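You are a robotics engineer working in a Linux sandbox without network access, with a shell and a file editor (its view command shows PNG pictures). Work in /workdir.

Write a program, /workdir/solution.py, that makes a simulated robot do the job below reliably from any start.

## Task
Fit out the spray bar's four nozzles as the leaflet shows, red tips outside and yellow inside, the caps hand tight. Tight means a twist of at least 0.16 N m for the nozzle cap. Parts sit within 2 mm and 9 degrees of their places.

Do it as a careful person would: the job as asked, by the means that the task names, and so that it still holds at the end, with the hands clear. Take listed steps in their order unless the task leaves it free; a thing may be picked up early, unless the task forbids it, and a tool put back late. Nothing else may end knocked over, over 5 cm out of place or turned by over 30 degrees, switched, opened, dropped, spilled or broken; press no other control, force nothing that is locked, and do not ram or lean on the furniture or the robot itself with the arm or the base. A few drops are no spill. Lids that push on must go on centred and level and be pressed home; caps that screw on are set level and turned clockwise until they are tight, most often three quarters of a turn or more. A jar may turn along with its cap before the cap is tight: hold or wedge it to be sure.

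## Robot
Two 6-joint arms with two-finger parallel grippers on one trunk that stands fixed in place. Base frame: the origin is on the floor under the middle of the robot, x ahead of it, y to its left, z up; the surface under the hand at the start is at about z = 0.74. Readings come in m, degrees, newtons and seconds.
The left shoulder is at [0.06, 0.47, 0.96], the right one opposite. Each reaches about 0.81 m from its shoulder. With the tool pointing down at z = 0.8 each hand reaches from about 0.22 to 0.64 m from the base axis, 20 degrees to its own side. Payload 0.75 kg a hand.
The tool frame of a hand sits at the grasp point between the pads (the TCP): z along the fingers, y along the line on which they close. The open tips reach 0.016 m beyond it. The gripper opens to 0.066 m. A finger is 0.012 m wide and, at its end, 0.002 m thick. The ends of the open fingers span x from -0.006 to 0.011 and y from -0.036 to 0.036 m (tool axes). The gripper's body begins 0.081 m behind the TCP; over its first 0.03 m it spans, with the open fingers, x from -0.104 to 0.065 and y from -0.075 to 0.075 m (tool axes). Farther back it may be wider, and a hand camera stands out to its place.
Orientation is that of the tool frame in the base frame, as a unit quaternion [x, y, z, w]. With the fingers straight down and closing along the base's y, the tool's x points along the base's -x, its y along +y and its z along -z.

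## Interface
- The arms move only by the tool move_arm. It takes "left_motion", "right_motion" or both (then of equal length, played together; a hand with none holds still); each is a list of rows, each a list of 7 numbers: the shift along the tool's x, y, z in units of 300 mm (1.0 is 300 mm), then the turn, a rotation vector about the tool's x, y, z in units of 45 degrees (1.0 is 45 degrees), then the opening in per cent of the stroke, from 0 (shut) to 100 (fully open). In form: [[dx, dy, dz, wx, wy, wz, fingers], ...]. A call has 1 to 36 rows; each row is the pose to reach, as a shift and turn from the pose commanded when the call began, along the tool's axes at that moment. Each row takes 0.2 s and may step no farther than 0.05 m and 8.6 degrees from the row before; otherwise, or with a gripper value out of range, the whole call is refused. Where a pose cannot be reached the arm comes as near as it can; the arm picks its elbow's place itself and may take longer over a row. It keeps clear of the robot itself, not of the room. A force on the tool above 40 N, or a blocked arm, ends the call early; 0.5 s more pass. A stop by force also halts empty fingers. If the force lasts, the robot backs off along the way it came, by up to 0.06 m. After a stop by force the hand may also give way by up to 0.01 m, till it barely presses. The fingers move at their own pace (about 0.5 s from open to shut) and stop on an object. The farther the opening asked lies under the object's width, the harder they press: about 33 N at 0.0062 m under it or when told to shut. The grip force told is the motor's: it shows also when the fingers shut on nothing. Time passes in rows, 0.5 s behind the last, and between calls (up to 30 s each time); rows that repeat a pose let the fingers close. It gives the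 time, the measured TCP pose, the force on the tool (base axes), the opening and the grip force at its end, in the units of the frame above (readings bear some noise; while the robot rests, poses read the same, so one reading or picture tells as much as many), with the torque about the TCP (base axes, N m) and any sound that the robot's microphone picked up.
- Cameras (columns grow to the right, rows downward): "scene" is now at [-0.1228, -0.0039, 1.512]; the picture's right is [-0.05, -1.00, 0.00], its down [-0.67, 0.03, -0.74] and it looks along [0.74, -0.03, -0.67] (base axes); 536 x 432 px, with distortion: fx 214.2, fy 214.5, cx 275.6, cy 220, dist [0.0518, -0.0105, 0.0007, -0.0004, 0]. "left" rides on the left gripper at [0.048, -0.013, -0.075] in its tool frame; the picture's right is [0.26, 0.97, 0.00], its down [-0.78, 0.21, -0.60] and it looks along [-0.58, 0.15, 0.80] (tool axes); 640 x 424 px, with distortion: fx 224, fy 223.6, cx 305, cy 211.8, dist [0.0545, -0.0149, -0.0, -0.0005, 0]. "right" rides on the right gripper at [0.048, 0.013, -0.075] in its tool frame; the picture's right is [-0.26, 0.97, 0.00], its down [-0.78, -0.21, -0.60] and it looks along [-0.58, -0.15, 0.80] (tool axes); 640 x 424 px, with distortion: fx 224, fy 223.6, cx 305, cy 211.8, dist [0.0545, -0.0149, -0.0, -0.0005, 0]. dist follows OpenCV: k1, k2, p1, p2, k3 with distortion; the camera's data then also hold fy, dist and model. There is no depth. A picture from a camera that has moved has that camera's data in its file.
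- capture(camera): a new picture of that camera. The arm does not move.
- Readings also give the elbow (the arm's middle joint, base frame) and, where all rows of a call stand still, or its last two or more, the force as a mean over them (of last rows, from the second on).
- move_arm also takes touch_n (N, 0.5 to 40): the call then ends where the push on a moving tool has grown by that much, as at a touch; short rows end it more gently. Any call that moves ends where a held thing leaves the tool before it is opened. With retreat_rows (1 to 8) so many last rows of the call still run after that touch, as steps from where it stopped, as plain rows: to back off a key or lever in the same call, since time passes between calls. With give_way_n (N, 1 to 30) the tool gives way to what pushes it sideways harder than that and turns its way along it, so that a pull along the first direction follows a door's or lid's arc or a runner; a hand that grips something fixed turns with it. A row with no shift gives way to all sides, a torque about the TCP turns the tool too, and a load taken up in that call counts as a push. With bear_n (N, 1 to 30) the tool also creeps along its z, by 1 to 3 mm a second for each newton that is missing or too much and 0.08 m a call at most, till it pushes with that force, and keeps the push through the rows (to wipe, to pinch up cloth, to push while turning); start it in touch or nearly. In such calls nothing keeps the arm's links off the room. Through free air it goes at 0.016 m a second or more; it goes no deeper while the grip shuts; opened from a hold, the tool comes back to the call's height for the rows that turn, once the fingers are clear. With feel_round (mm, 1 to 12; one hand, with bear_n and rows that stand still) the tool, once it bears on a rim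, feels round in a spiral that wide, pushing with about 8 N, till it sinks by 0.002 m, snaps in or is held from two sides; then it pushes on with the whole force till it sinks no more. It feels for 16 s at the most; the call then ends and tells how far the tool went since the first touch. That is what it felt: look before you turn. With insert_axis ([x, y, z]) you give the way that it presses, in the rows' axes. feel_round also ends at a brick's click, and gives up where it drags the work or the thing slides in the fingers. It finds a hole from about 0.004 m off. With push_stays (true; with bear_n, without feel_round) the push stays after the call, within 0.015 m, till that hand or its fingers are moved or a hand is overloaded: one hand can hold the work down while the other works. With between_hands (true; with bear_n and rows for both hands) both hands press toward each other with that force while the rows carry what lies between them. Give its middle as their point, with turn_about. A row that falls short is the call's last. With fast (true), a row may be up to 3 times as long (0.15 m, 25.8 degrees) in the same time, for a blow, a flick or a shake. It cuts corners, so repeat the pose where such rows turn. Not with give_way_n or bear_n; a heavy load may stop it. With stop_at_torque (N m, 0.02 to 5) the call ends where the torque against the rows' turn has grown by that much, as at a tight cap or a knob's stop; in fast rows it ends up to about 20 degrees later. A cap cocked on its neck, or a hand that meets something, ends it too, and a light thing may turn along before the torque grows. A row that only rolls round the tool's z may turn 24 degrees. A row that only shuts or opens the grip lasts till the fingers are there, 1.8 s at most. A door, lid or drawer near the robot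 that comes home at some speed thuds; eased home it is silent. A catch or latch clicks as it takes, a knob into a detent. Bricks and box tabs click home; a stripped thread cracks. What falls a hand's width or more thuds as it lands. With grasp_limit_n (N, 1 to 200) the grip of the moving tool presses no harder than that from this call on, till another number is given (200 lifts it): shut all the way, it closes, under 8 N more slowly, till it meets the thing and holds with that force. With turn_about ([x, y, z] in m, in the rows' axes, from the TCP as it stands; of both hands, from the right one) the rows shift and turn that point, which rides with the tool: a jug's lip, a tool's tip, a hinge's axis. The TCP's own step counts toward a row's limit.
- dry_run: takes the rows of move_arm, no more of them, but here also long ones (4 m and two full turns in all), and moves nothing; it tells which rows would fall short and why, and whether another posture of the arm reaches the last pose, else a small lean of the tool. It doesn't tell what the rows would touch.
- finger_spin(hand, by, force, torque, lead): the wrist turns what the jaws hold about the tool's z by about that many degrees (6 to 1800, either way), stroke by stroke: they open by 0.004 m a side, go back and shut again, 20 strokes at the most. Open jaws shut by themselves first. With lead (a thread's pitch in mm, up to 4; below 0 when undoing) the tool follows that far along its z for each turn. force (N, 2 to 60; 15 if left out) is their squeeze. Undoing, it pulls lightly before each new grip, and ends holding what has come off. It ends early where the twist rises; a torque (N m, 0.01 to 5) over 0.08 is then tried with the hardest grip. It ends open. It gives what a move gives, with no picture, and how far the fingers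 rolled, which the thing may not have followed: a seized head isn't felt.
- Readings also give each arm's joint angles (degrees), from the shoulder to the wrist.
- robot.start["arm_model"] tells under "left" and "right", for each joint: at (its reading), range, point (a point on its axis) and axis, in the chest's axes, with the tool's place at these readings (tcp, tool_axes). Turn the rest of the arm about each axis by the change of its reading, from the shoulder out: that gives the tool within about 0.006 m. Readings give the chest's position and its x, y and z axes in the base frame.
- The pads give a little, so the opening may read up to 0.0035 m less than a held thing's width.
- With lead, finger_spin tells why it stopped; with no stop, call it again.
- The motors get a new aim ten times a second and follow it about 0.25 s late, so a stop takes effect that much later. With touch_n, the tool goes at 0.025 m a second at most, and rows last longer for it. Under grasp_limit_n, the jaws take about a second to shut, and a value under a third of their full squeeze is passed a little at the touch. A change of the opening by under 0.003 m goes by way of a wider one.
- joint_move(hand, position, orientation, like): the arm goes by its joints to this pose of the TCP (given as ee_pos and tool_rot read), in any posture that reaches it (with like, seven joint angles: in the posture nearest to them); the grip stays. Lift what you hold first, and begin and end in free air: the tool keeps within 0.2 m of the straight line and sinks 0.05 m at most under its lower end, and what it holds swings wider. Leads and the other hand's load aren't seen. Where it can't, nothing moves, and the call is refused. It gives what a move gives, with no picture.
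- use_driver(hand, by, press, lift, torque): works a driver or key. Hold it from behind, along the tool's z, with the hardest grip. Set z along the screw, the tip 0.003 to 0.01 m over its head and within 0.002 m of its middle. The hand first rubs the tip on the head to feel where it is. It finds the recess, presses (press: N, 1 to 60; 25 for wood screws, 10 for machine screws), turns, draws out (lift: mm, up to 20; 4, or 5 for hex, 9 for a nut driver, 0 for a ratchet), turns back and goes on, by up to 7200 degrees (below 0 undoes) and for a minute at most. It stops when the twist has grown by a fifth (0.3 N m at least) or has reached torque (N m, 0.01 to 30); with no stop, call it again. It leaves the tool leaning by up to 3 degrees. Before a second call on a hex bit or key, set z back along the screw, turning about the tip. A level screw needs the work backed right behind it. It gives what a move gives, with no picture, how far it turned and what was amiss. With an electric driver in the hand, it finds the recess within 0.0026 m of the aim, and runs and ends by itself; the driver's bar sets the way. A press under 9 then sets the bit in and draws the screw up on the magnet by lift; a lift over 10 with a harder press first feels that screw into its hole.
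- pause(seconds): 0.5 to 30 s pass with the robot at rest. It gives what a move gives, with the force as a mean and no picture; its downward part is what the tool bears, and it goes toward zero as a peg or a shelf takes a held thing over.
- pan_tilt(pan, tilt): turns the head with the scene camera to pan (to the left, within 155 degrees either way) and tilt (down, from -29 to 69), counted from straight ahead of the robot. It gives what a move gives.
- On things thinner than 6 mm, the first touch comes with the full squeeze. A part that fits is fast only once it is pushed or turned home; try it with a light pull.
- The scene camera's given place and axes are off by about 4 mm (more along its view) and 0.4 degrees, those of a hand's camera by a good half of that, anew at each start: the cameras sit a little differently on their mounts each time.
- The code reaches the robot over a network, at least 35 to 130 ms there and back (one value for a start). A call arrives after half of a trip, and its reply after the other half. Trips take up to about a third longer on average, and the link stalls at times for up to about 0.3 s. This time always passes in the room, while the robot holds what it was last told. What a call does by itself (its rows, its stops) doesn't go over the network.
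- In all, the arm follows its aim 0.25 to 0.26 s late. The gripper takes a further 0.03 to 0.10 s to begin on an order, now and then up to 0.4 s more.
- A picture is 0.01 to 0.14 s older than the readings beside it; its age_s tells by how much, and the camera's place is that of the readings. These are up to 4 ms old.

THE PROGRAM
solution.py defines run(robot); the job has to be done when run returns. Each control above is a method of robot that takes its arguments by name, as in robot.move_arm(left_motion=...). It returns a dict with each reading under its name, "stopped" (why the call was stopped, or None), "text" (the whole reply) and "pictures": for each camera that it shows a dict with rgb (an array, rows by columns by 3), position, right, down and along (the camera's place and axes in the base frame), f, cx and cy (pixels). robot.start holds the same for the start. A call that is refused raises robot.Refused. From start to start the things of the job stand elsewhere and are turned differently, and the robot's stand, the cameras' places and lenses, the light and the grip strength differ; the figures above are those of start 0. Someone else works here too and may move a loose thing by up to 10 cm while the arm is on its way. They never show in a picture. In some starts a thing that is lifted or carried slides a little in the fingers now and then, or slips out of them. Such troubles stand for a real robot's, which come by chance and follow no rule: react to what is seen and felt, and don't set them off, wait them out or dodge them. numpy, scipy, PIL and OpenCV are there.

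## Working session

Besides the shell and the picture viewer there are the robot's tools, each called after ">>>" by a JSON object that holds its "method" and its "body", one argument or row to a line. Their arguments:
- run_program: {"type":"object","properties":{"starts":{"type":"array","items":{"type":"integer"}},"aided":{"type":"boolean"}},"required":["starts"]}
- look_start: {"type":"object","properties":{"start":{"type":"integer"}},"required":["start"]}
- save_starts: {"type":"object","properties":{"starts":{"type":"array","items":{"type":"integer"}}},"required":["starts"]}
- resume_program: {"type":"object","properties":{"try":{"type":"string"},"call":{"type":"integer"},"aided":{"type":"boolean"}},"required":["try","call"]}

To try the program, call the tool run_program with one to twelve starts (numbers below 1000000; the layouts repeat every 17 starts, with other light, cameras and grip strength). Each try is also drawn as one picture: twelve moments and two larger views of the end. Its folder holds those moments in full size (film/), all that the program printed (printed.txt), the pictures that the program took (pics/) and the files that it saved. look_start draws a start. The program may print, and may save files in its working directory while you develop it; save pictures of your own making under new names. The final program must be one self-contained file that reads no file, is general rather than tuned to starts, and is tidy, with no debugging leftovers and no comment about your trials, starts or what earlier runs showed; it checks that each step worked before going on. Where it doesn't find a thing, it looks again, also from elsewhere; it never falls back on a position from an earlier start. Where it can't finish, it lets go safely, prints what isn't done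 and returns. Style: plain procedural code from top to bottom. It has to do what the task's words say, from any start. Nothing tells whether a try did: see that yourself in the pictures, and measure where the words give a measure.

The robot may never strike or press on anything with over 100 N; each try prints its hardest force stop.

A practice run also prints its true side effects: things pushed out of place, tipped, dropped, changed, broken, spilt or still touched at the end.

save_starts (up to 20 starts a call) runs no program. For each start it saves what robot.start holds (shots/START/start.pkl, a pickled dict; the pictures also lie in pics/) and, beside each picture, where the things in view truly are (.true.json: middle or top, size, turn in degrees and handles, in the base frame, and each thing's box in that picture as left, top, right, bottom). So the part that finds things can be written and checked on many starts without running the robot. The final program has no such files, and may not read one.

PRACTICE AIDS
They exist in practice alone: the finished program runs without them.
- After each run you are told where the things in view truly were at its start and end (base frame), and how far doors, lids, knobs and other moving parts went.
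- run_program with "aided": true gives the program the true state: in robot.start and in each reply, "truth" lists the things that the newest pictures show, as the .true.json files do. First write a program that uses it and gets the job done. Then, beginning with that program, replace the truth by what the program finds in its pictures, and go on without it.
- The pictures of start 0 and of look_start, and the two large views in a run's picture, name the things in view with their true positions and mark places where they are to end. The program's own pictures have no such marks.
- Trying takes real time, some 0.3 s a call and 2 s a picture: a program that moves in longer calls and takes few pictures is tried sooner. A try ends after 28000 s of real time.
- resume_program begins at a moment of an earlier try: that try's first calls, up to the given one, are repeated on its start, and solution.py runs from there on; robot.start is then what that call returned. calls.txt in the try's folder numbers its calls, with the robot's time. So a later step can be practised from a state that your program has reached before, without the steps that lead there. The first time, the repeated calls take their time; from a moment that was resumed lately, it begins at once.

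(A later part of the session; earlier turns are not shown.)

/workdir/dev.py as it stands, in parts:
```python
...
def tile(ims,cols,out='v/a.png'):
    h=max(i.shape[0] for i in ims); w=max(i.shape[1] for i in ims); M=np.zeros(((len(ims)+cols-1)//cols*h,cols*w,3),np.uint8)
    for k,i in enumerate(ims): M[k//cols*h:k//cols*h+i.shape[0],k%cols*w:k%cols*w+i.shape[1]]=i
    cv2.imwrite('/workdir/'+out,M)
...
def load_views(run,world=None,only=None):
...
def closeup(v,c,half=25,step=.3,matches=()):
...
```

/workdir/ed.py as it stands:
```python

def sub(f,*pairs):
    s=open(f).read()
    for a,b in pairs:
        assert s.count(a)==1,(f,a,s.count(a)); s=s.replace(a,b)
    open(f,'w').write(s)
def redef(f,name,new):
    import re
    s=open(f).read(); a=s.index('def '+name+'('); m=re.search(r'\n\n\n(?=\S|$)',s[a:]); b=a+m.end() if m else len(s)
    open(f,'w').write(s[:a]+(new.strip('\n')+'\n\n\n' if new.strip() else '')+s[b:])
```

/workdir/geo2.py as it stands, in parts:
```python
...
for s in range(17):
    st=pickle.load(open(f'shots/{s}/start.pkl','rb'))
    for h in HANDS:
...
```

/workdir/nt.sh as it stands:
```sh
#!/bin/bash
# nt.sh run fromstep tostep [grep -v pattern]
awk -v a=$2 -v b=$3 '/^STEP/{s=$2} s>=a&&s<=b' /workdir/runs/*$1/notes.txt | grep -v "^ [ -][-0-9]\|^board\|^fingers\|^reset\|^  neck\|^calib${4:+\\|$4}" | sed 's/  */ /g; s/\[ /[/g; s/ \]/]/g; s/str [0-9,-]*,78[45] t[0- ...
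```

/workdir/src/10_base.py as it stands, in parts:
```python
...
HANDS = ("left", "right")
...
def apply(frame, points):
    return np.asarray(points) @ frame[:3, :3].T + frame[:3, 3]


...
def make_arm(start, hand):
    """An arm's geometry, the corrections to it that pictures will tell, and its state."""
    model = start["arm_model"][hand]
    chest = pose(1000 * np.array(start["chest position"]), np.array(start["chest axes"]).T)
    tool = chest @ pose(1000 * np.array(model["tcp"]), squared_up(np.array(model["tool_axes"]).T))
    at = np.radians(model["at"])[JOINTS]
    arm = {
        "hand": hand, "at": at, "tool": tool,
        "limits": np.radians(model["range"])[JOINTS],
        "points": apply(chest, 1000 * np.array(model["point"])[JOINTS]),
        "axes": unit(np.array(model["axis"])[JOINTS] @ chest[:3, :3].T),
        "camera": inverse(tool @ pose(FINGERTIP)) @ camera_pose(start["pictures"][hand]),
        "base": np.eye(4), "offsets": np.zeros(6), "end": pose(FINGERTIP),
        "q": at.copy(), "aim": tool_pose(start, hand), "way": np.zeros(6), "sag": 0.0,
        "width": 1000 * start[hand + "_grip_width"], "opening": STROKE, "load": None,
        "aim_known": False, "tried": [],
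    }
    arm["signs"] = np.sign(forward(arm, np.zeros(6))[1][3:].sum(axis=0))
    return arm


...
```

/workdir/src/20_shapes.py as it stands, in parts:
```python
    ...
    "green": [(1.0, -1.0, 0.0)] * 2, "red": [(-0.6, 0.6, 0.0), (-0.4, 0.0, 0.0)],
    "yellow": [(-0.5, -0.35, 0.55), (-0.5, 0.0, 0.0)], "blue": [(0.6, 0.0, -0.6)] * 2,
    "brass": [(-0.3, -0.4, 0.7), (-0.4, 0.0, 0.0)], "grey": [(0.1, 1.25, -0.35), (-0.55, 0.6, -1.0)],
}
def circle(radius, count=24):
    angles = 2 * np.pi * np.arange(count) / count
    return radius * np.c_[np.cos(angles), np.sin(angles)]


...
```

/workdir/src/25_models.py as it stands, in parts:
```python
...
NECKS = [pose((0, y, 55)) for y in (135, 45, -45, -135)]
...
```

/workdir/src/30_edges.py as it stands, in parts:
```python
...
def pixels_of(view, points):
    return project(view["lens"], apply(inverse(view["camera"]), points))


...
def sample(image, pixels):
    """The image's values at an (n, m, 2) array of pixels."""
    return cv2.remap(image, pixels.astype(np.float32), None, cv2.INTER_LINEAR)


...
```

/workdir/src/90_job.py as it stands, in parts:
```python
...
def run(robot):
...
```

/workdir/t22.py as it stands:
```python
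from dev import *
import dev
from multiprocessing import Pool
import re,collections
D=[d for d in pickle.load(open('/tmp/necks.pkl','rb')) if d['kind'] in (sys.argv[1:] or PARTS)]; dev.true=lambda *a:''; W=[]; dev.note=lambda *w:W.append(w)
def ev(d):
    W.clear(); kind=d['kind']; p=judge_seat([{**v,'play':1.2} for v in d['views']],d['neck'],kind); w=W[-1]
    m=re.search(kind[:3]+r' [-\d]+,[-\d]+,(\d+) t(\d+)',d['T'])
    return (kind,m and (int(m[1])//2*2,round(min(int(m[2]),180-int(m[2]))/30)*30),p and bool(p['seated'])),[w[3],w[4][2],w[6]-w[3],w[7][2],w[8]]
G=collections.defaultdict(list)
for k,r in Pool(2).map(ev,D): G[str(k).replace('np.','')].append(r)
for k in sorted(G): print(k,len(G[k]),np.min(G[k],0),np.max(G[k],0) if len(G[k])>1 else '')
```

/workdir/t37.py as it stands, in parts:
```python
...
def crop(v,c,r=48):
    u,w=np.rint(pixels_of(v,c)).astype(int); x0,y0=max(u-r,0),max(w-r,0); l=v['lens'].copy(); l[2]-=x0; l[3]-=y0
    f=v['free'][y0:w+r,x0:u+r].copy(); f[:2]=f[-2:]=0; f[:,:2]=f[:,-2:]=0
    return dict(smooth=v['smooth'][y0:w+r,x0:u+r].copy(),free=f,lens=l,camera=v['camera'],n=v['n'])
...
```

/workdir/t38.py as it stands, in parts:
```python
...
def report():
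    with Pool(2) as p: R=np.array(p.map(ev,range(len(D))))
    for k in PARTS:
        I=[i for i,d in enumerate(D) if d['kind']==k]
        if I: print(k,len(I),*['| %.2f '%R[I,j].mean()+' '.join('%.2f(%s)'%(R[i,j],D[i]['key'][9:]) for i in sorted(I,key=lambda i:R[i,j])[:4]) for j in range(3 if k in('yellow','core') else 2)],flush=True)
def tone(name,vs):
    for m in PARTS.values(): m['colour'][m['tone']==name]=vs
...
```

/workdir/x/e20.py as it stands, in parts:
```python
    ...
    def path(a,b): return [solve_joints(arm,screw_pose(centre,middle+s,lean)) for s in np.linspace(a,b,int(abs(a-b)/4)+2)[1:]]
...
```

View /workdir/v/a.png

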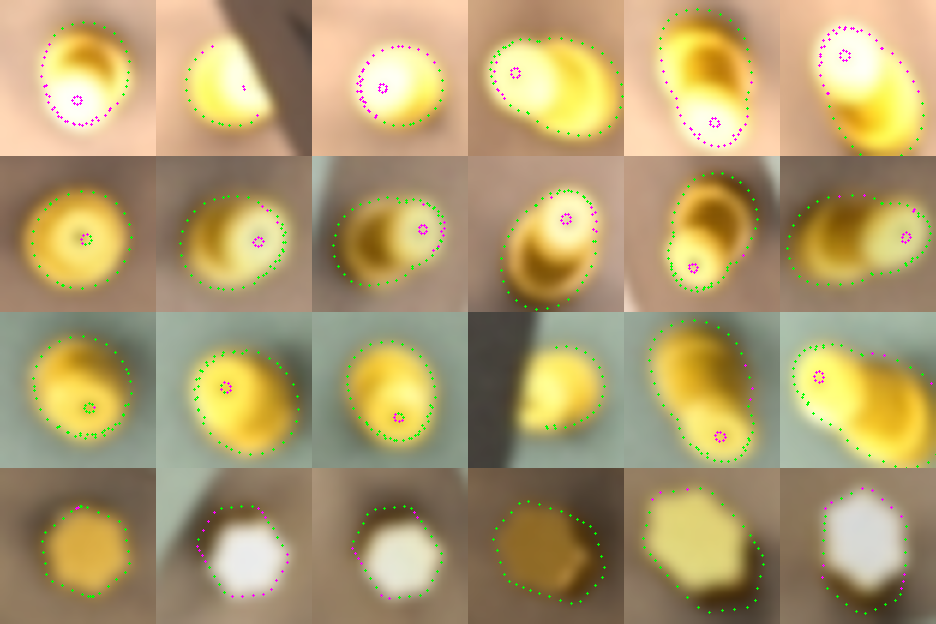

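```bash
cd /workdir && python3 - <<'E'
from ed import *
sub('src/20_shapes.py',('(-0.5, -0.35, 0.55), (-0.5, 0.0, 0.0)','(-0.5, -0.35, 0.55), (-0.1, -0.7, 0.1)'))
E
cat > t39.py <<'E'
import sys; name=sys.argv[2]; V=eval(sys.argv[3])
from t38 import *
for vs in V:
    tone(name,vs); print(vs); report()
E
python3 t39.py core,yellow brass "[[(-0.3,-0.4,0.7),(-0.15,-0.3,0)],[(-0.2,-0.4,0.8),(-0.2,-0.25,0)],[(-0.2,-0.6,1),(-0.2,-0.25,0)]]"; python3 t39.py red red "[[(-0.6,0.6,0),(-0.25,-0.15,0)],[(-0.6,0.7,0),(-0.4,0.1,-0.2)]]"; python3 t39.py cap,strainer grey "[[(-0.5,2,-0.5),(-0.55,0.6,-1)],[(-0.2,2,-0.8),(-1,1.6,-1.5)],[(0,1.9,-1),(-0.8,1.6,-1.7)],[(-0.5,2.6,-1.2),(-1.2,2.2,-1.9)]]"
```

```text
[(-0.3, -0.4, 0.7), (-0.15, -0.3, 0)]
core 87 | 0.79 0.65(70) 0.66(68) 0.68(52) 0.68(66) | 0.36 0.17(68) 0.20(52) 0.24(58) 0.25(70) | 0.41 0.26(52) 0.28(66) 0.28(68) 0.29(64)
yellow 48 | 0.80 0.58(58) 0.59(58) 0.71(66) 0.73(66) | 0.34 0.08(58) 0.20(66) 0.20(58) 0.22(83) | 0.12 0.01(57) 0.03(57) 0.04(58) 0.04(70)
[(-0.2, -0.4, 0.8), (-0.2, -0.25, 0)]
core 87 | 0.81 0.68(68) 0.71(66) 0.72(58) 0.72(51) | 0.38 0.20(68) 0.25(51) 0.26(52) 0.27(60) | 0.43 0.31(66) 0.31(52) 0.31(68) 0.34(58)
yellow 48 | 0.80 0.58(58) 0.59(58) 0.71(66) 0.73(66) | 0.34 0.08(58) 0.20(66) 0.20(58) 0.22(83) | 0.17 0.06(57) 0.07(58) 0.08(57) 0.09(72)
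[(-0.2, -0.6, 1), (-0.2, -0.25, 0)]
core 87 | 0.81 0.68(68) 0.70(51) 0.70(58) 0.71(58) | 0.38 0.20(68) 0.23(51) 0.26(52) 0.27(58) | 0.43 0.31(58) 0.31(68) 0.31(52) 0.33(66)
yellow 48 | 0.80 0.58(58) 0.59(58) 0.71(66) 0.73(66) | 0.34 0.08(58) 0.20(66) 0.20(58) 0.22(83) | 0.16 0.03(57) 0.05(58) 0.08(71) 0.08(57)
[(-0.6, 0.6, 0), (-0.25, -0.15, 0)]
red 48 | 0.78 0.64(54) 0.67(66) 0.69(57) 0.69(57) | 0.34 0.16(57) 0.16(55) 0.19(57) 0.22(55)
[(-0.6, 0.7, 0), (-0.4, 0.1, -0.2)]
red 48 | 0.78 0.65(54) 0.66(57) 0.68(57) 0.68(66) | 0.34 0.14(57) 0.14(55) 0.18(57) 0.22(55)
[(-0.5, 2, -0.5), (-0.55, 0.6, -1)]
strainer 90 | 0.72 0.57(66) 0.60(83) 0.63(68) 0.65(68) | 0.44 0.31(61) 0.31(66) 0.32(78) 0.35(64)
cap 84 | 0.68 0.57(66) 0.58(70) 0.60(65) 0.60(70) | 0.22 0.14(66) 0.14(71) 0.16(83) 0.16(70)
[(-0.2, 2, -0.8), (-1, 1.6, -1.5)]
strainer 90 | 0.71 0.56(66) 0.60(83) 0.62(68) 0.64(68) | 0.43 0.30(61) 0.32(66) 0.32(78) 0.33(64)
cap 84 | 0.72 0.62(70) 0.62(66) 0.64(66) 0.64(83) | 0.22 0.14(71) 0.15(66) 0.16(64) 0.16(70)
[(0, 1.9, -1), (-0.8, 1.6, -1.7)]
strainer 90 | 0.71 0.56(66) 0.60(83) 0.61(68) 0.63(70) | 0.44 0.31(61) 0.32(66) 0.32(78) 0.34(54)
cap 84 | 0.72 0.60(66) 0.63(57) 0.64(70) 0.64(64) | 0.22 0.14(71) 0.15(66) 0.16(57) 0.16(64)
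[(-0.5, 2.6, -1.2), (-1.2, 2.2, -1.9)]
strainer 90 | 0.71 0.57(66) 0.61(83) 0.62(68) 0.64(51) | 0.43 0.31(61) 0.31(66) 0.32(78) 0.33(64)
cap 84 | 0.74 0.62(70) 0.64(66) 0.65(83) 0.66(66) | 0.22 0.14(64) 0.15(66) 0.15(71) 0.16(70)
```

```bash
cd /workdir && cat > t40.py <<'E'
from dev import *
R={}; ims={}
for s in list(range(200,260)):
    st=pickle.load(open(f'shots/{s}/start.pkl','rb')); r=[]
    for h in HANDS:
        im=np.asarray(st['pictures'][h]['rgb']).astype(np.float32); g=im.mean(2)
        fine=np.abs(cv2.Laplacian(cv2.GaussianBlur(g,(0,0),.7),cv2.CV_32F)); coarse=np.abs(cv2.Laplacian(cv2.GaussianBlur(g,(0,0),2),cv2.CV_32F))
        r.append([np.median(g[:300]),(im[...,0]>250).mean()*100,np.percentile(fine,99.5)/np.percentile(coarse,99.5),np.median(np.abs(g-cv2.GaussianBlur(g,(0,0),1.5))),np.log(im[...,0].mean()/im[...,2].mean())])
    R[s]=np.array(r); ims[s]=np.hstack([cv2.resize(np.asarray(st['pictures'][h]['rgb'])[:,:,::-1],(96,64),interpolation=cv2.INTER_AREA) for h in HANDS]).copy()
    cv2.putText(ims[s],str(s),(2,60),0,.45,(0,255,255),1)
for j,n in enumerate(['level','sat','sharp','noise','warm']):
    print(n,'low',[(s,round(float(R[s][:,j].min()),2)) for s in sorted(R,key=lambda s:R[s][:,j].min())[:4]],'high',[(s,round(float(R[s][:,j].max()),2)) for s in sorted(R,key=lambda s:-R[s][:,j].max())[:4]])
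tile(list(ims.values()),6)
E
python3 t40.py
```

```text
level low [(257, 71.33), (237, 73.0), (234, 77.33), (225, 78.67)] high [(205, 153.0), (236, 146.67), (221, 132.67), (208, 127.33)]
sat low [(203, 0.0), (205, 0.0), (206, 0.0), (211, 0.0)] high [(250, 13.22), (205, 12.02), (228, 10.24), (227, 9.81)]
sharp low [(239, 2.77), (247, 2.92), (235, 2.94), (258, 2.98)] high [(218, 5.85), (205, 5.83), (234, 5.52), (204, 5.45)]
noise low [(259, 0.63), (240, 0.63), (228, 0.66), (221, 0.66)] high [(253, 1.85), (213, 1.77), (227, 1.76), (251, 1.73)]
warm low [(234, 0.01), (219, 0.03), (204, 0.04), (222, 0.04)] high [(206, 0.27), (225, 0.27), (200, 0.27), (247, 0.26)]
```

View /workdir/v/a.png

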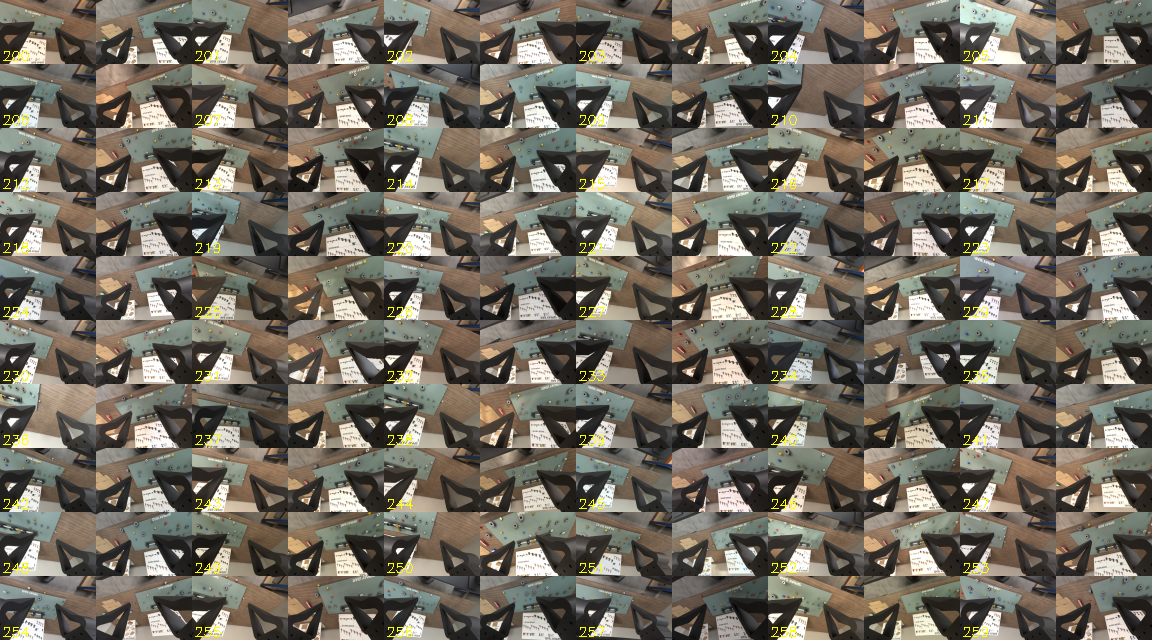

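```bash
cd /workdir; grep -l "necks.pkl" t*.py; cat $(grep -l "dump.*necks.pkl" t*.py | head -1)
```

```text
t17.py
t18.py
t19.py
t21.py
t22.py
t29.py
t30.py
from dev import *
import re
# collect all "on neck" checks with truth
out=[]
for run in sorted(glob.glob('runs/*02[89]_start*'))+sorted(glob.glob('runs/*03?_start*')):
    step=None; items=[]
    for l in open(run+'/notes.txt'):
        if l.startswith('STEP'): step=int(l.split()[1]); pk=f's{max(step,1)}'
        if l.startswith('call'): pk=f't{step}'
        m=re.match(r'\s+on neck (\d+) (\w+)',l)
        if m: items.append((step,pk,int(m[1]),m[2],l.split('T:')[1].strip()))
    for step,pk,n,kind,T in items:
        if not os.path.exists(f'{run}/{pk}.pkl'): continue
        w=pickle.load(open(f'{run}/{pk}.pkl','rb'))
        V=load_views(run,w,only=[n,n+1])
        neck=w['bar']@NECKS[step%4]
        for v in V: del v['rgb']
        out.append(dict(run=run[-11:],step=step,n=n,kind=kind,T=T,views=V,neck=neck))
pickle.dump(out,open('/tmp/necks.pkl','wb')); print(len(out))
```

```bash
cd /workdir && cat > t41.py <<'E'
from t37 import *
import re
def go(run):
    f='ds/n_'+run[5:]+'.pkl'
    if os.path.exists(f): return
    step=None; items=[]; out=[]
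    for l in open(run+'/notes.txt'):
        if l.startswith('STEP'): step=int(l.split()[1]); pk=f's{max(step,1)}'
        if l.startswith('call'): pk=f't{step}'
        m=re.match(r'\s+on neck (\d+) (\w+)',l)
        if m: items.append((step,pk,int(m[1]),m[2],l.split('T:')[1].strip()))
    for step,pk,n,kind,T in items:
        if not os.path.exists(f'{run}/{pk}.pkl') or kind=='strainer' and step: continue
        w=pickle.load(open(f'{run}/{pk}.pkl','rb')); neck=w['bar']@NECKS[0 if kind=='cap' and step<12 else step%4]
        out.append(dict(run=run[5:],step=step,n=n,kind=kind,T=T,views=[crop(v,neck[:3,3],85) for v in load_views(run,w,only=[n,n+1])],neck=neck))
    pickle.dump(out,open(f,'wb'))
Pool(2).map(go,sorted(glob.glob('runs/02[89]_start*')+glob.glob('runs/03[013-9]_start*')),1)
E
time python3 t41.py; python3 - <<'E'
from ed import *
sub('t22.py',("pickle.load(open('/tmp/necks.pkl','rb'))","sum([pickle.load(open(f,'rb')) for f in sorted(glob.glob('ds/n_*'))],[])"))
sub('src/20_shapes.py',('(-0.3, -0.4, 0.7), (-0.4, 0.0, 0.0)','(-0.2, -0.4, 0.8), (-0.2, -0.25, 0.0)'),('(0.1, 1.25, -0.35), (-0.55, 0.6, -1.0)','(-0.3, 2.2, -0.9), (-1.0, 1.6, -1.5)'))
E
time python3 t22.py cap
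```

```text
('cap', (802, 0), None) 1 [ 0.43 -4.59  0.01 -4.19  2.43] 
('cap', (802, 0), True) 90 [ 0.46 -5.06 -0.25 -5.    0.27] [ 0.86 -3.16  0.06  0.08 28.17]
('cap', (808, 0), True) 92 [ 0.44 -0.88 -0.02 -0.31  0.19] [0.86 1.46 0.05 2.09 6.26]
('cap', (810, 0), False) 4 [ 0.38 -3.53  0.13  3.16 12.55] [ 0.63  4.59  0.44  4.99 14.11]
('cap', (810, 30), False) 1 [ 0.43  1.02  0.31  4.73 19.97] 
('cap', (812, 30), False) 8 [ 0.32 -4.16  0.39  4.68 21.7 ] [ 0.38 -1.38  0.44  5.73 28.73]
('cap', None, None) 19 [ 0.2  -5.15  0.02  8.98 71.6 ] [ 0.4  -0.5   0.22 23.51 88.04]
real	0m46.272s
user	1m25.565s
sys	0m1.656s

real	1m10.025s
user	2m17.124s
sys	0m0.299s
```

```bash
cd /workdir && time python3 t22.py core yellow strainer
```

```text
('core', (800, 0), False) 10 [ 0.44 -0.24  0.09  7.88  3.25] [ 0.65  1.5   0.19 10.27 43.13]
('core', (800, 0), True) 133 [ 0.6  -1.16 -0.18  7.41  0.81] [ 0.83  1.92  0.12 11.73 48.65]
('core', (802, 30), False) 2 [ 0.55  1.93  0.18  9.45 38.27] [ 0.57  2.23  0.2   9.5  39.59]
('core', (802, 30), True) 1 [ 0.6   1.83  0.12  9.76 40.12] 
('core', (802, 60), False) 2 [ 0.6   0.23  0.17  7.7  45.71] [ 0.62  0.25  0.19  8.93 47.81]
('core', (802, 60), True) 1 [ 0.61  2.18  0.11  8.03 15.44] 
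('core', (804, 30), False) 2 [ 0.59  2.6   0.15  9.47 35.87] [ 0.62  2.65  0.16  9.57 38.35]
('core', (804, 60), False) 2 [ 0.56 -0.39  0.14  8.46 38.1 ] [ 0.6   0.63  0.17  8.48 39.87]
('core', (804, 90), True) 1 [ 0.67  1.58  0.06  8.24 57.26] 
('core', (806, 30), False) 1 [ 0.63  3.56  0.19 10.04 37.56] 
('core', (808, 30), False) 9 [ 0.49 -0.99  0.13  7.29  7.48] [ 0.7   4.02  0.31 11.01 44.42]
('core', (808, 30), True) 5 [ 0.65  3.28 -0.    8.41  3.85] [ 0.83  4.65  0.08 11.07 33.99]
('core', (808, 60), True) 1 [ 0.68  3.31  0.07  8.92 30.14] 
('core', (810, 0), False) 1 [ 0.45  1.28  0.12 10.72 40.98] 
('core', (810, 0), None) 2 [ 0.19 -0.5   0.14  9.06 13.86] [ 0.21 -0.48  0.29 11.84 25.06]
('core', None, None) 8 [ 0.38 -3.04 -0.22  8.81 15.4 ] [ 0.45  1.49  0.13 12.27 37.58]
('core', None, True) 7 [ 0.51 -2.91 -0.22  9.35  8.15] [ 0.6  -1.67  0.03 13.82 40.07]
('strainer', (784, 0), True) 41 [ 0.69 -1.22 -0.39 11.72 10.17] [  0.76   0.15  -0.3   21.73 101.91]
('yellow', (810, 0), True) 50 [ 0.81 -0.43 -0.06 -0.3   0.09] [0.91 1.11 0.04 2.09 2.44]
('yellow', (812, 60), False) 1 [ 0.49  1.05  0.35  1.34 67.36] 
('yellow', (818, 30), False) 1 [ 0.42  2.36  0.47  5.9  24.74] 
('yellow', None, None) 9 [ 0.17 -2.46 -0.09  1.09 16.96] [ 0.47  0.18  0.19  7.66 94.16]
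real	0m44.483s
user	1m26.542s
sys	0m0.280s
```

```bash
cd /workdir && python3 - <<'E'
from ed import *
sub('src/20_shapes.py',('(-0.2, -0.4, 0.8), (-0.2, -0.25, 0.0)','(-0.3, -0.4, 0.7), (-0.15, -0.25, 0.0)'))
E
python3 t22.py core; cat > t42.py <<'E'
from dev import *
import re,collections
D=[d for d in sum([pickle.load(open(f,'rb')) for f in sorted(glob.glob('ds/n_*'))],[]) if d['kind']=='core']
G=collections.defaultdict(list); I=collections.defaultdict(list)
for d in D:
    m=re.search(r'cor [-\d]+,[-\d]+,(\d+) t(\d+)',d['T']); k='none' if not m else 'seated' if int(m[1])<802 else 'wedged'
    r=[]
    for v in d['views']:
        col=lambda pts,z:np.log(15.+sample(v['smooth'],pixels_of(v,apply(d['neck'],np.c_[pts,np.full(len(pts),z)]))[None]))[0]
        c=col(np.vstack([circle(2,6),circle(4.5,12)]),-5); r.append(np.median(c@(.5,.5,-1)))
        r.append(col(circle(1.2,6),-13).mean()-col(circle(5,12),-13).mean())
    G[k].append(r); I[k].append(d)
for k in G: print(k,len(G[k]),np.percentile(G[k],[0,5,50,95,100],axis=0).T.round(2).tolist())
sel=I['none'][::3][:5]+[I['seated'][i] for i in np.argsort([r[0] for r in G['seated']])[:5]]
tile([closeup(d['views'][j],d['neck'][:3,3]-5*Z,16,.3) for j in (0,1) for d in sel],10)
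E
python3 t42.py
```

```text
('core', (800, 0), False) 2 [ 0.41 -0.11  0.13  8.75  7.2 ] [ 0.59  0.93  0.18 10.33 18.86]
('core', (800, 0), True) 141 [ 0.59 -0.57 -0.2   4.43  0.74] [ 0.81  2.34  0.09 12.32 34.84]
('core', (802, 30), False) 2 [ 0.54  1.8   0.1   8.59 38.03] [ 0.57  2.26  0.12  9.   40.49]
('core', (802, 30), True) 1 [ 0.62  1.99  0.03  8.26 40.38] 
('core', (802, 60), False) 1 [ 0.57  1.39  0.12  7.53 37.52] 
('core', (802, 60), True) 2 [ 0.61  1.16  0.03  7.16 15.09] [ 0.63  2.33  0.1   7.4  21.04]
('core', (804, 30), False) 1 [ 0.55  2.6   0.14  8.55 35.54] 
('core', (804, 30), True) 1 [ 0.61  2.94  0.12  8.82 36.14] 
('core', (804, 60), False) 2 [ 0.56 -0.27  0.07  7.72  4.4 ] [ 0.56  0.63  0.16  9.67 42.47]
('core', (804, 90), True) 1 [ 0.61  0.56 -0.01  7.45 62.23] 
('core', (806, 30), False) 1 [ 0.63  4.32  0.18  8.99 37.93] 
('core', (808, 30), False) 12 [ 0.46 -0.75  0.14  7.14  7.29] [ 0.68  5.25  0.26  9.95 36.01]
('core', (808, 30), True) 2 [0.65 4.08 0.02 8.66 2.13] [ 0.68  4.89  0.09 10.46  5.41]
('core', (808, 60), False) 1 [ 0.6   3.2   0.17  8.08 49.99] 
('core', (810, 0), None) 3 [ 0.11 -1.37 -0.01 10.8  26.3 ] [ 0.39  1.01  0.34 11.96 39.76]
('core', None, None) 15 [ 0.31 -3.21 -0.21  7.94  3.88] [ 0.49  1.26  0.11 15.72 54.23]
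seated 143 [[0.36, 0.77, 0.87, 0.92, 0.94], [0.04, 0.06, 0.11, 0.2, 0.24], [0.21, 0.79, 0.88, 0.94, 0.97], [-0.14, -0.08, 0.02, 0.21, 0.3]]
wedged 30 [[0.08, 0.11, 0.88, 0.96, 0.96], [-0.39, 0.0, 0.1, 0.27, 0.5], [0.13, 0.22, 0.84, 0.89, 0.9], [-0.76, -0.25, -0.05, 0.23, 0.53]]
none 15 [[0.06, 0.07, 0.1, 0.16, 0.17], [-1.05, -1.04, -0.88, 0.26, 0.26], [0.06, 0.06, 0.12, 0.17, 0.18], [-1.08, -0.99, -0.68, -0.39, -0.37]]Traceback (most recent call last):
  File "/workdir/t42.py", line 15, in <module>
    tile([closeup(d['views'][j],d['neck'][:3,3]-5*Z,16,.3) for j in (0,1) for d in sel],10)
          ~~~~~~~^^^^^^^^^^^^^^^^^^^^^^^^^^^^^^^^^^^^^^^^^
  File "/workdir/dev.py", line 51, in closeup
    im=cv2.remap(cv2.imread(v['file']),pixels_of(v,G).astype(np.float32),None,cv2.INTER_CUBIC)
                            ~^^^^^^^^
KeyError: 'file'
```

View /workdir/v/a.png

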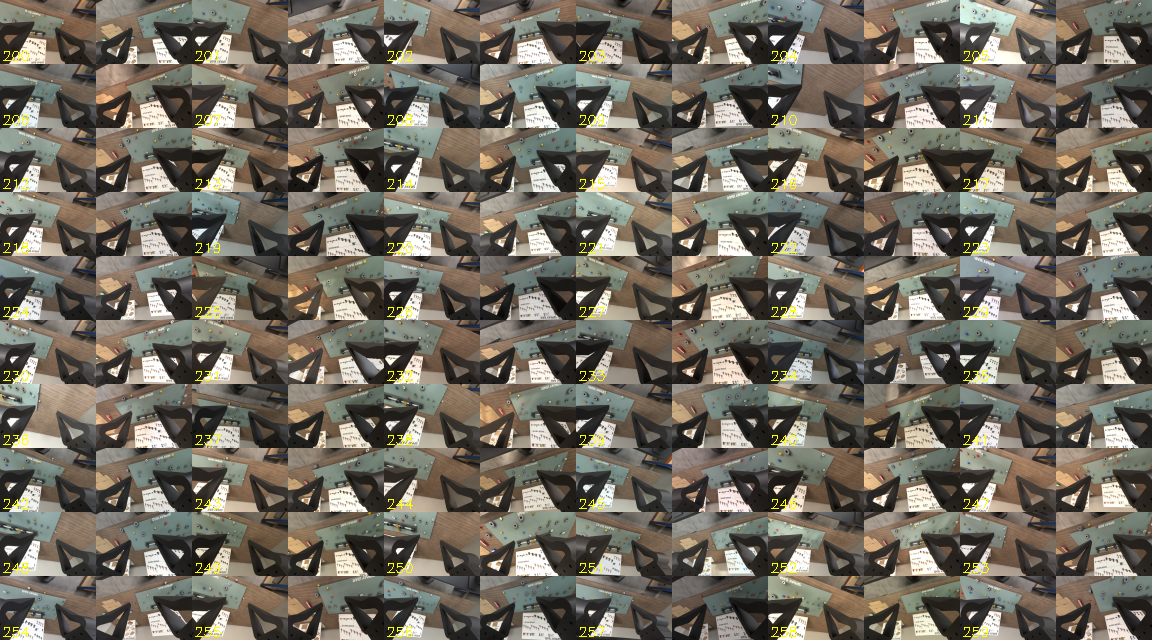

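```bash
cd /workdir && grep -h "on neck [0-9]* core" runs/034_*/notes.txt | sed 's/.*T:.*cor [0-9]*,[-0-9]*,//; s/ y.*//' | sort | uniq -c; grep -c "  press" runs/034_*/notes.txt | tr '\n' ' ' | sed 's/runs.034_start//g; s/.notes.txt//g'; echo; grep -h "on neck [0-9]* \(red\|yel\)" runs/034_*/notes.txt | sed 's/.*T:.*\(red\|yel\) [0-9]*,[-0-9]*,//; s/ y.*//' | sort | uniq -c; ./nt.sh 034_start71 4 7 "   top\|in hand\|  down\|  open\|^parts" | head -48; echo; for s in 70 84; do grep -B5 TROUBLE runs/034_start$s/notes.txt | cut -c1-110; done
```

```text
     46 800 t0
      2 800 t180
      1 801 t7
68:2 69:0 70:1 71:1 72:0 73:2 76:0 78:1 83:0 84:2 
     40 811 t0
STEP 4 core 0 call 179 time 333.7
 direct 12.0
 refit 63 0.0 [0. 0. -0.0]
TROUBLE a core is not where it was
call 248
 direct 12.0
 refit 93 0.8 [0.0 -0.3 0.0]
 refit 94 0.8 [0.0 -0.0 -0.]
 pick left core [75 32 0] err [-0.1 0.1 -0.7] 2 T:cor 423,233,758 t0
 closed 13.5
 on neck 99 core 0.6 [0.0 -0.0 0.5] other 0.6 [0.4 0.1 8.5] 10.3 T:cor 580,144,800 t0
 press [0.8 -0.9 -2.2] [0.3, -0.1, 1.7] -68.7 102 T:
 on neck 103 core 0.6 [-0.0 0.0 0.9] other 0.6 [0.0 0.3 9.1] 2.2 T:cor 580,144,800 t0
STEP 5 core 1 call 287 time 565.1
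 direct 12.0
 refit 105 0.9 [-0.2 0.2 0.0]
 refit 106 0.9 [0.1 0.0 0.]
 pick left core [15 32 0] err [0.7 0.7 0.2] 2 T:cor 533,217,758 t0
 closed 13.5
 on neck 112 core 0.7 [-0.0 0.0 1.4] other 0.7 [-0.2 -0.1 7.7] 7.0 T:cor 581,55,800 t0
STEP 6 core 2 call 313 time 607.2
 direct -inf
 indirect 9.39
 refit 114 0.9 [0.1 0.1 0.0]
 refit 115 0.8 [-0.0 0.1 -0.]
 pick left core [0 30 -3] err [1.1 -0.3 -0.5] 1 T:cor 542,82,758 t0
 closed 0.0
TROUBLE the fingers missed a core
call 386
 direct -inf
 indirect -2.18
 refit 145 0.7 [-0.3 -0.3 -0.0]
 refit 146 0.7 [0.1 0.0 0.]
 pick left core [105 -15 3] err [-2.1 1.4 -6.0] 5 T:cor 546,81,758 t0
 refit 147 0.7 [0.0 -0.1 0.]
 pick left core [105 -15 3] err [-1.4 0.9 -6.1] 5 T:cor 546,81,758 t0
 refit 148 0.7 [-0.0 0.0 -0.]
 pick left core [105 -15 3] err [-1.8 0.5 -6.1] 5 T:cor 546,81,758 t0
 refit 149 0.7 [-0.1 0.1 0.]
 pick left core [105 -15 3] err [-1.8 0.3 -6.3] 5 T:cor 546,81,758 t0
 refit 150 0.7 [0.1 -0.0 -0.]
 pick left core [105 -15 3] err [-1.9 0.3 -6.2] 5 T:cor 546,81,758 t0
TROUBLE the fingers did not get down to a core
call 489
 direct -inf
 indirect -5.07
 refit 180 0.8 [-0.0 0.3 0.]
 refit 181 0.8 [0.0 -0.2 0.]

  open 40 T:str 580,145,784 t0 y-84
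  on neck 41 strainer 0.76 [-0.08 -0.26 -0.93] other 0.37 [ 4.5  -1.21 14.18] 70.93 T:str 579,145,784 t0 y-85
STEP 1 strainer 1 call 108 time 224.6
  direct 12.0
  refit 43 0.0 [ 0.    0.   -0.04]
TROUBLE a strainer is not where it was
  open 51 T:str 580,-85,784 t0 y178
  on neck 52 strainer 0.8 [ 0.06  0.11 -0.59] other 0.3 [-1.99 -0.14 17.25] 10.02 T:str 580,-85,784 t0 y178
STEP 3 strainer 3 call 144 time 315.6
  direct 12.0
  refit 54 0.0 [ 0.    0.   -0.02]
TROUBLE a strainer is not where it was
```

```bash
cd /workdir && for d in runs/034_*; do grep -h "   stopped\|   finished" $d/notes.txt | sed 's/^ *\(.\)[a-z]* [0-9]* T:.*cap [0-9]*,[-0-9]*,8\([0-9]*\) t[0-9]* y\([-0-9]*\).*/\1\2:\3/' | tr '\n' ' '; echo; done; grep -h "down cap 0 " runs/034_start{69,7*,8*}/notes.txt | sed 's/.*left //; s/ .*//' | sort -n | tr '\n' ' '
```

```text
s03:-22 s03:-22 f03:-22 s03:-72 s03:-72 s03:-72 s03:-72 f03:-73 
s03:70 s03:70 f03:69 s03:129 s03:129 f05:128 s03:50 s03:50 f03:50 s03:106 s03:106 f03:106 
s03:61 s03:61 f03:61 s03:-152 s03:-150 f03:-150 s03:-175 s03:-170 f03:-175 s03:151 s03:152 f03:151 
s03:79 s03:79 f03:79 s03:166 s03:166 f03:166 s03:132 s03:133 f03:132 s03:93 s03:94 f03:93 
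s03:29 s03:32 f03:-5 s03:-41 s03:-37 f03:-37 s03:66 s03:66 f03:66 s03:-132 s03:-132 f03:-132 
s03:151 s03:150 f03:150 s03:173 s03:163 f05:159 s03:-99 s03:-99 f03:-100 s03:26 s03:27 f03:26 
s03:49 s03:50 f05:48 s03:78 s03:78 f03:77 s03:-23 s03:-25 f03:-27 s03:159 s03:159 f03:159 
s03:79 s03:79 f03:79 s03:-27 s03:-26 f03:-27 s03:147 s03:147 f03:147 s03:109 s03:109 f03:109 
s03:136 s03:133 f03:132 s03:142 s03:142 f03:142 s03:176 s03:170 f03:170 s03:-131 s03:-131 f03:-131 
s03:-28 s03:-28 f03:-29 s03:-32 s03:-39 f03:-39 s03:-102 s03:-102 f03:-103 s03:-130 s03:-175 f03:-176 
-0.41 -0.28 0.09 0.21 0.26 0.26 0.26 0.4 0.4 0.41 0.41 0.59 0.68 0.81 0.83 1.01 1.05 1.15 1.24 1.26 1.3 1.42 1.43 1.43 1.5 1.74 1.75 2.82 3.2 3.84 4.4 6.77 8.18 8.23 8.46 8.56 
```

```bash
cd /workdir && python3 - <<'E'
import glob,re
for d in sorted(glob.glob('runs/034_*')):
    out=[]
    for l in open(d+'/notes.txt'):
        m=re.search(r'cap (\d+),(-?\d+),(\d+) t(\d+) y(-?\d+)',l)
        if not m: continue
        if l.startswith('  open'): y0=int(m[5])
        if l.startswith('   finished'): out.append('%d%s'%((int(m[5])-y0+180)%360-180,'' if m[3]=='803' else '(%s)'%m[0]))
    print(d[-2:],*out)
E
./nt.sh 034_start72 12 12 "   top\|in hand\|  down\|  open\|refit" | tail -9; ./nt.sh 034_start73 13 13 "   top\|in hand\|  down\|  open\|refit" | tail -9;  ./nt.sh 034_start71 6 6 "   top\|in hand\|  down\|  open\|^parts\|refit" | tail -14
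```

```text
68 -1 -76
69 -3 -1(cap 536,5,805 t7 y128) 0 0
70 -51 -7 0 0
71 -22 0 0 -67
72 -33 -61 -14 0
73 -1 -28(cap 586,55,805 t7 y159) -1 0
76 -19(cap 535,95,805 t7 y48) -87 -45 0
78 -22 0 0 -10
83 -1 0 -16 -105
84 -1 0 0 -78
HINDRANCE stopped in row 5 (left hand): the torque grew by the amount asked
 stroke left 60 -25 1090 [-1.0 -0.8 0.4] [-1.4 0.3 0.5] 29.6 -0.2 [-2.0, 3.0, 0.6] 23.0
 stopped 158 T:red 529,196,811 t0;cap 530,195,803 t0
 on neck 159 cap 0.5 [0.0 0.0 -4.3] other 0.5 [0.0 0.1 -3.6] 0.7 T:red 529,196,811 t0;cap 530,195,803 t0
HINDRANCE stopped in row 3 (left hand): the torque grew by the amount asked
 stroke left 60 -25 1094 [-0.2 -0.8 -0.2] [-0.0 -0.0 0.9] 29.6 -0.3 [-2.8, 4.2, 0.2] 33.4
 stopped 162 T:red 530,195,811 t0;cap 530,195,803 t0
 stroke left 25 -25 1141 [-1.8 -0.1 -4.2] [-0.8 2.4 -4.3] 29.2 0.4 [-6.0, 2.2, 0.2] 20.5
 finished 163 T:red 530,195,811 t0;cap 530,195,803 t0
HINDRANCE stopped in row 12 (left hand): the torque grew by the amount asked
 stroke left 40 -38 1092 [-2.0 0.2 -1.5] [0.3 0.5 -1.7] 29.2 -0.3 [1.5, -1.0, 4.4] 24.1
 stopped 173 T:yel 581,55,811 t0;cap 580,55,803 t0
 on neck 174 cap 0.5 [0.2 -0.2 -3.9] other 0.6 [0.8 -0.3 -3.9] 3.8 T:yel 581,55,811 t0;cap 580,55,803 t0
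HINDRANCE stopped in row 10 (left hand): the torque grew by the amount asked
 stroke left 40 -38 1130 [-1.5 -0.1 -0.9] [-0.1 0.8 -1.1] 29.6 -0.0 [-0.4, 0.5, -0.4] 32.2
 stopped 177 T:yel 580,56,811 t0;cap 580,56,803 t0
 stroke left 25 -38 1177 [-1.1 0.6 -3.7] [1.6 7.4 -3.4] 28.9 0.3 [-13.4, 9.1, 3.6] 21.5
 finished 178 T:yel 587,55,813 t7;cap 586,55,805 t7
 pick left core [105 -15 3] err [-1.8 0.5 -6.1] 5 T:cor 546,81,758 t0
 pick left core [105 -15 3] err [-1.8 0.3 -6.3] 5 T:cor 546,81,758 t0
 pick left core [105 -15 3] err [-1.9 0.3 -6.2] 5 T:cor 546,81,758 t0
TROUBLE the fingers did not get down to a core
call 489
 direct -inf
 indirect -5.07
 pick left core [0 30 -3] err [0.0 0.2 0.9] 2 T:cor 546,81,758 t0
 closed 13.6
 set down [406.1 -3.2 758.] tilt 3.5 gap -0.4 [0.5 -1.5 -0.3]
 direct 11.7
 pick right core [30 37 0] err [0.5 0.4 -0.3] 1 T:cor 436,47,758 t0
 closed 13.6
 on neck 189 core 0.7 [0.1 -0.2 0.4] other 0.6 [0.4 -0.6 8.8] 10.5 T:cor 580,-36,800 t0
```

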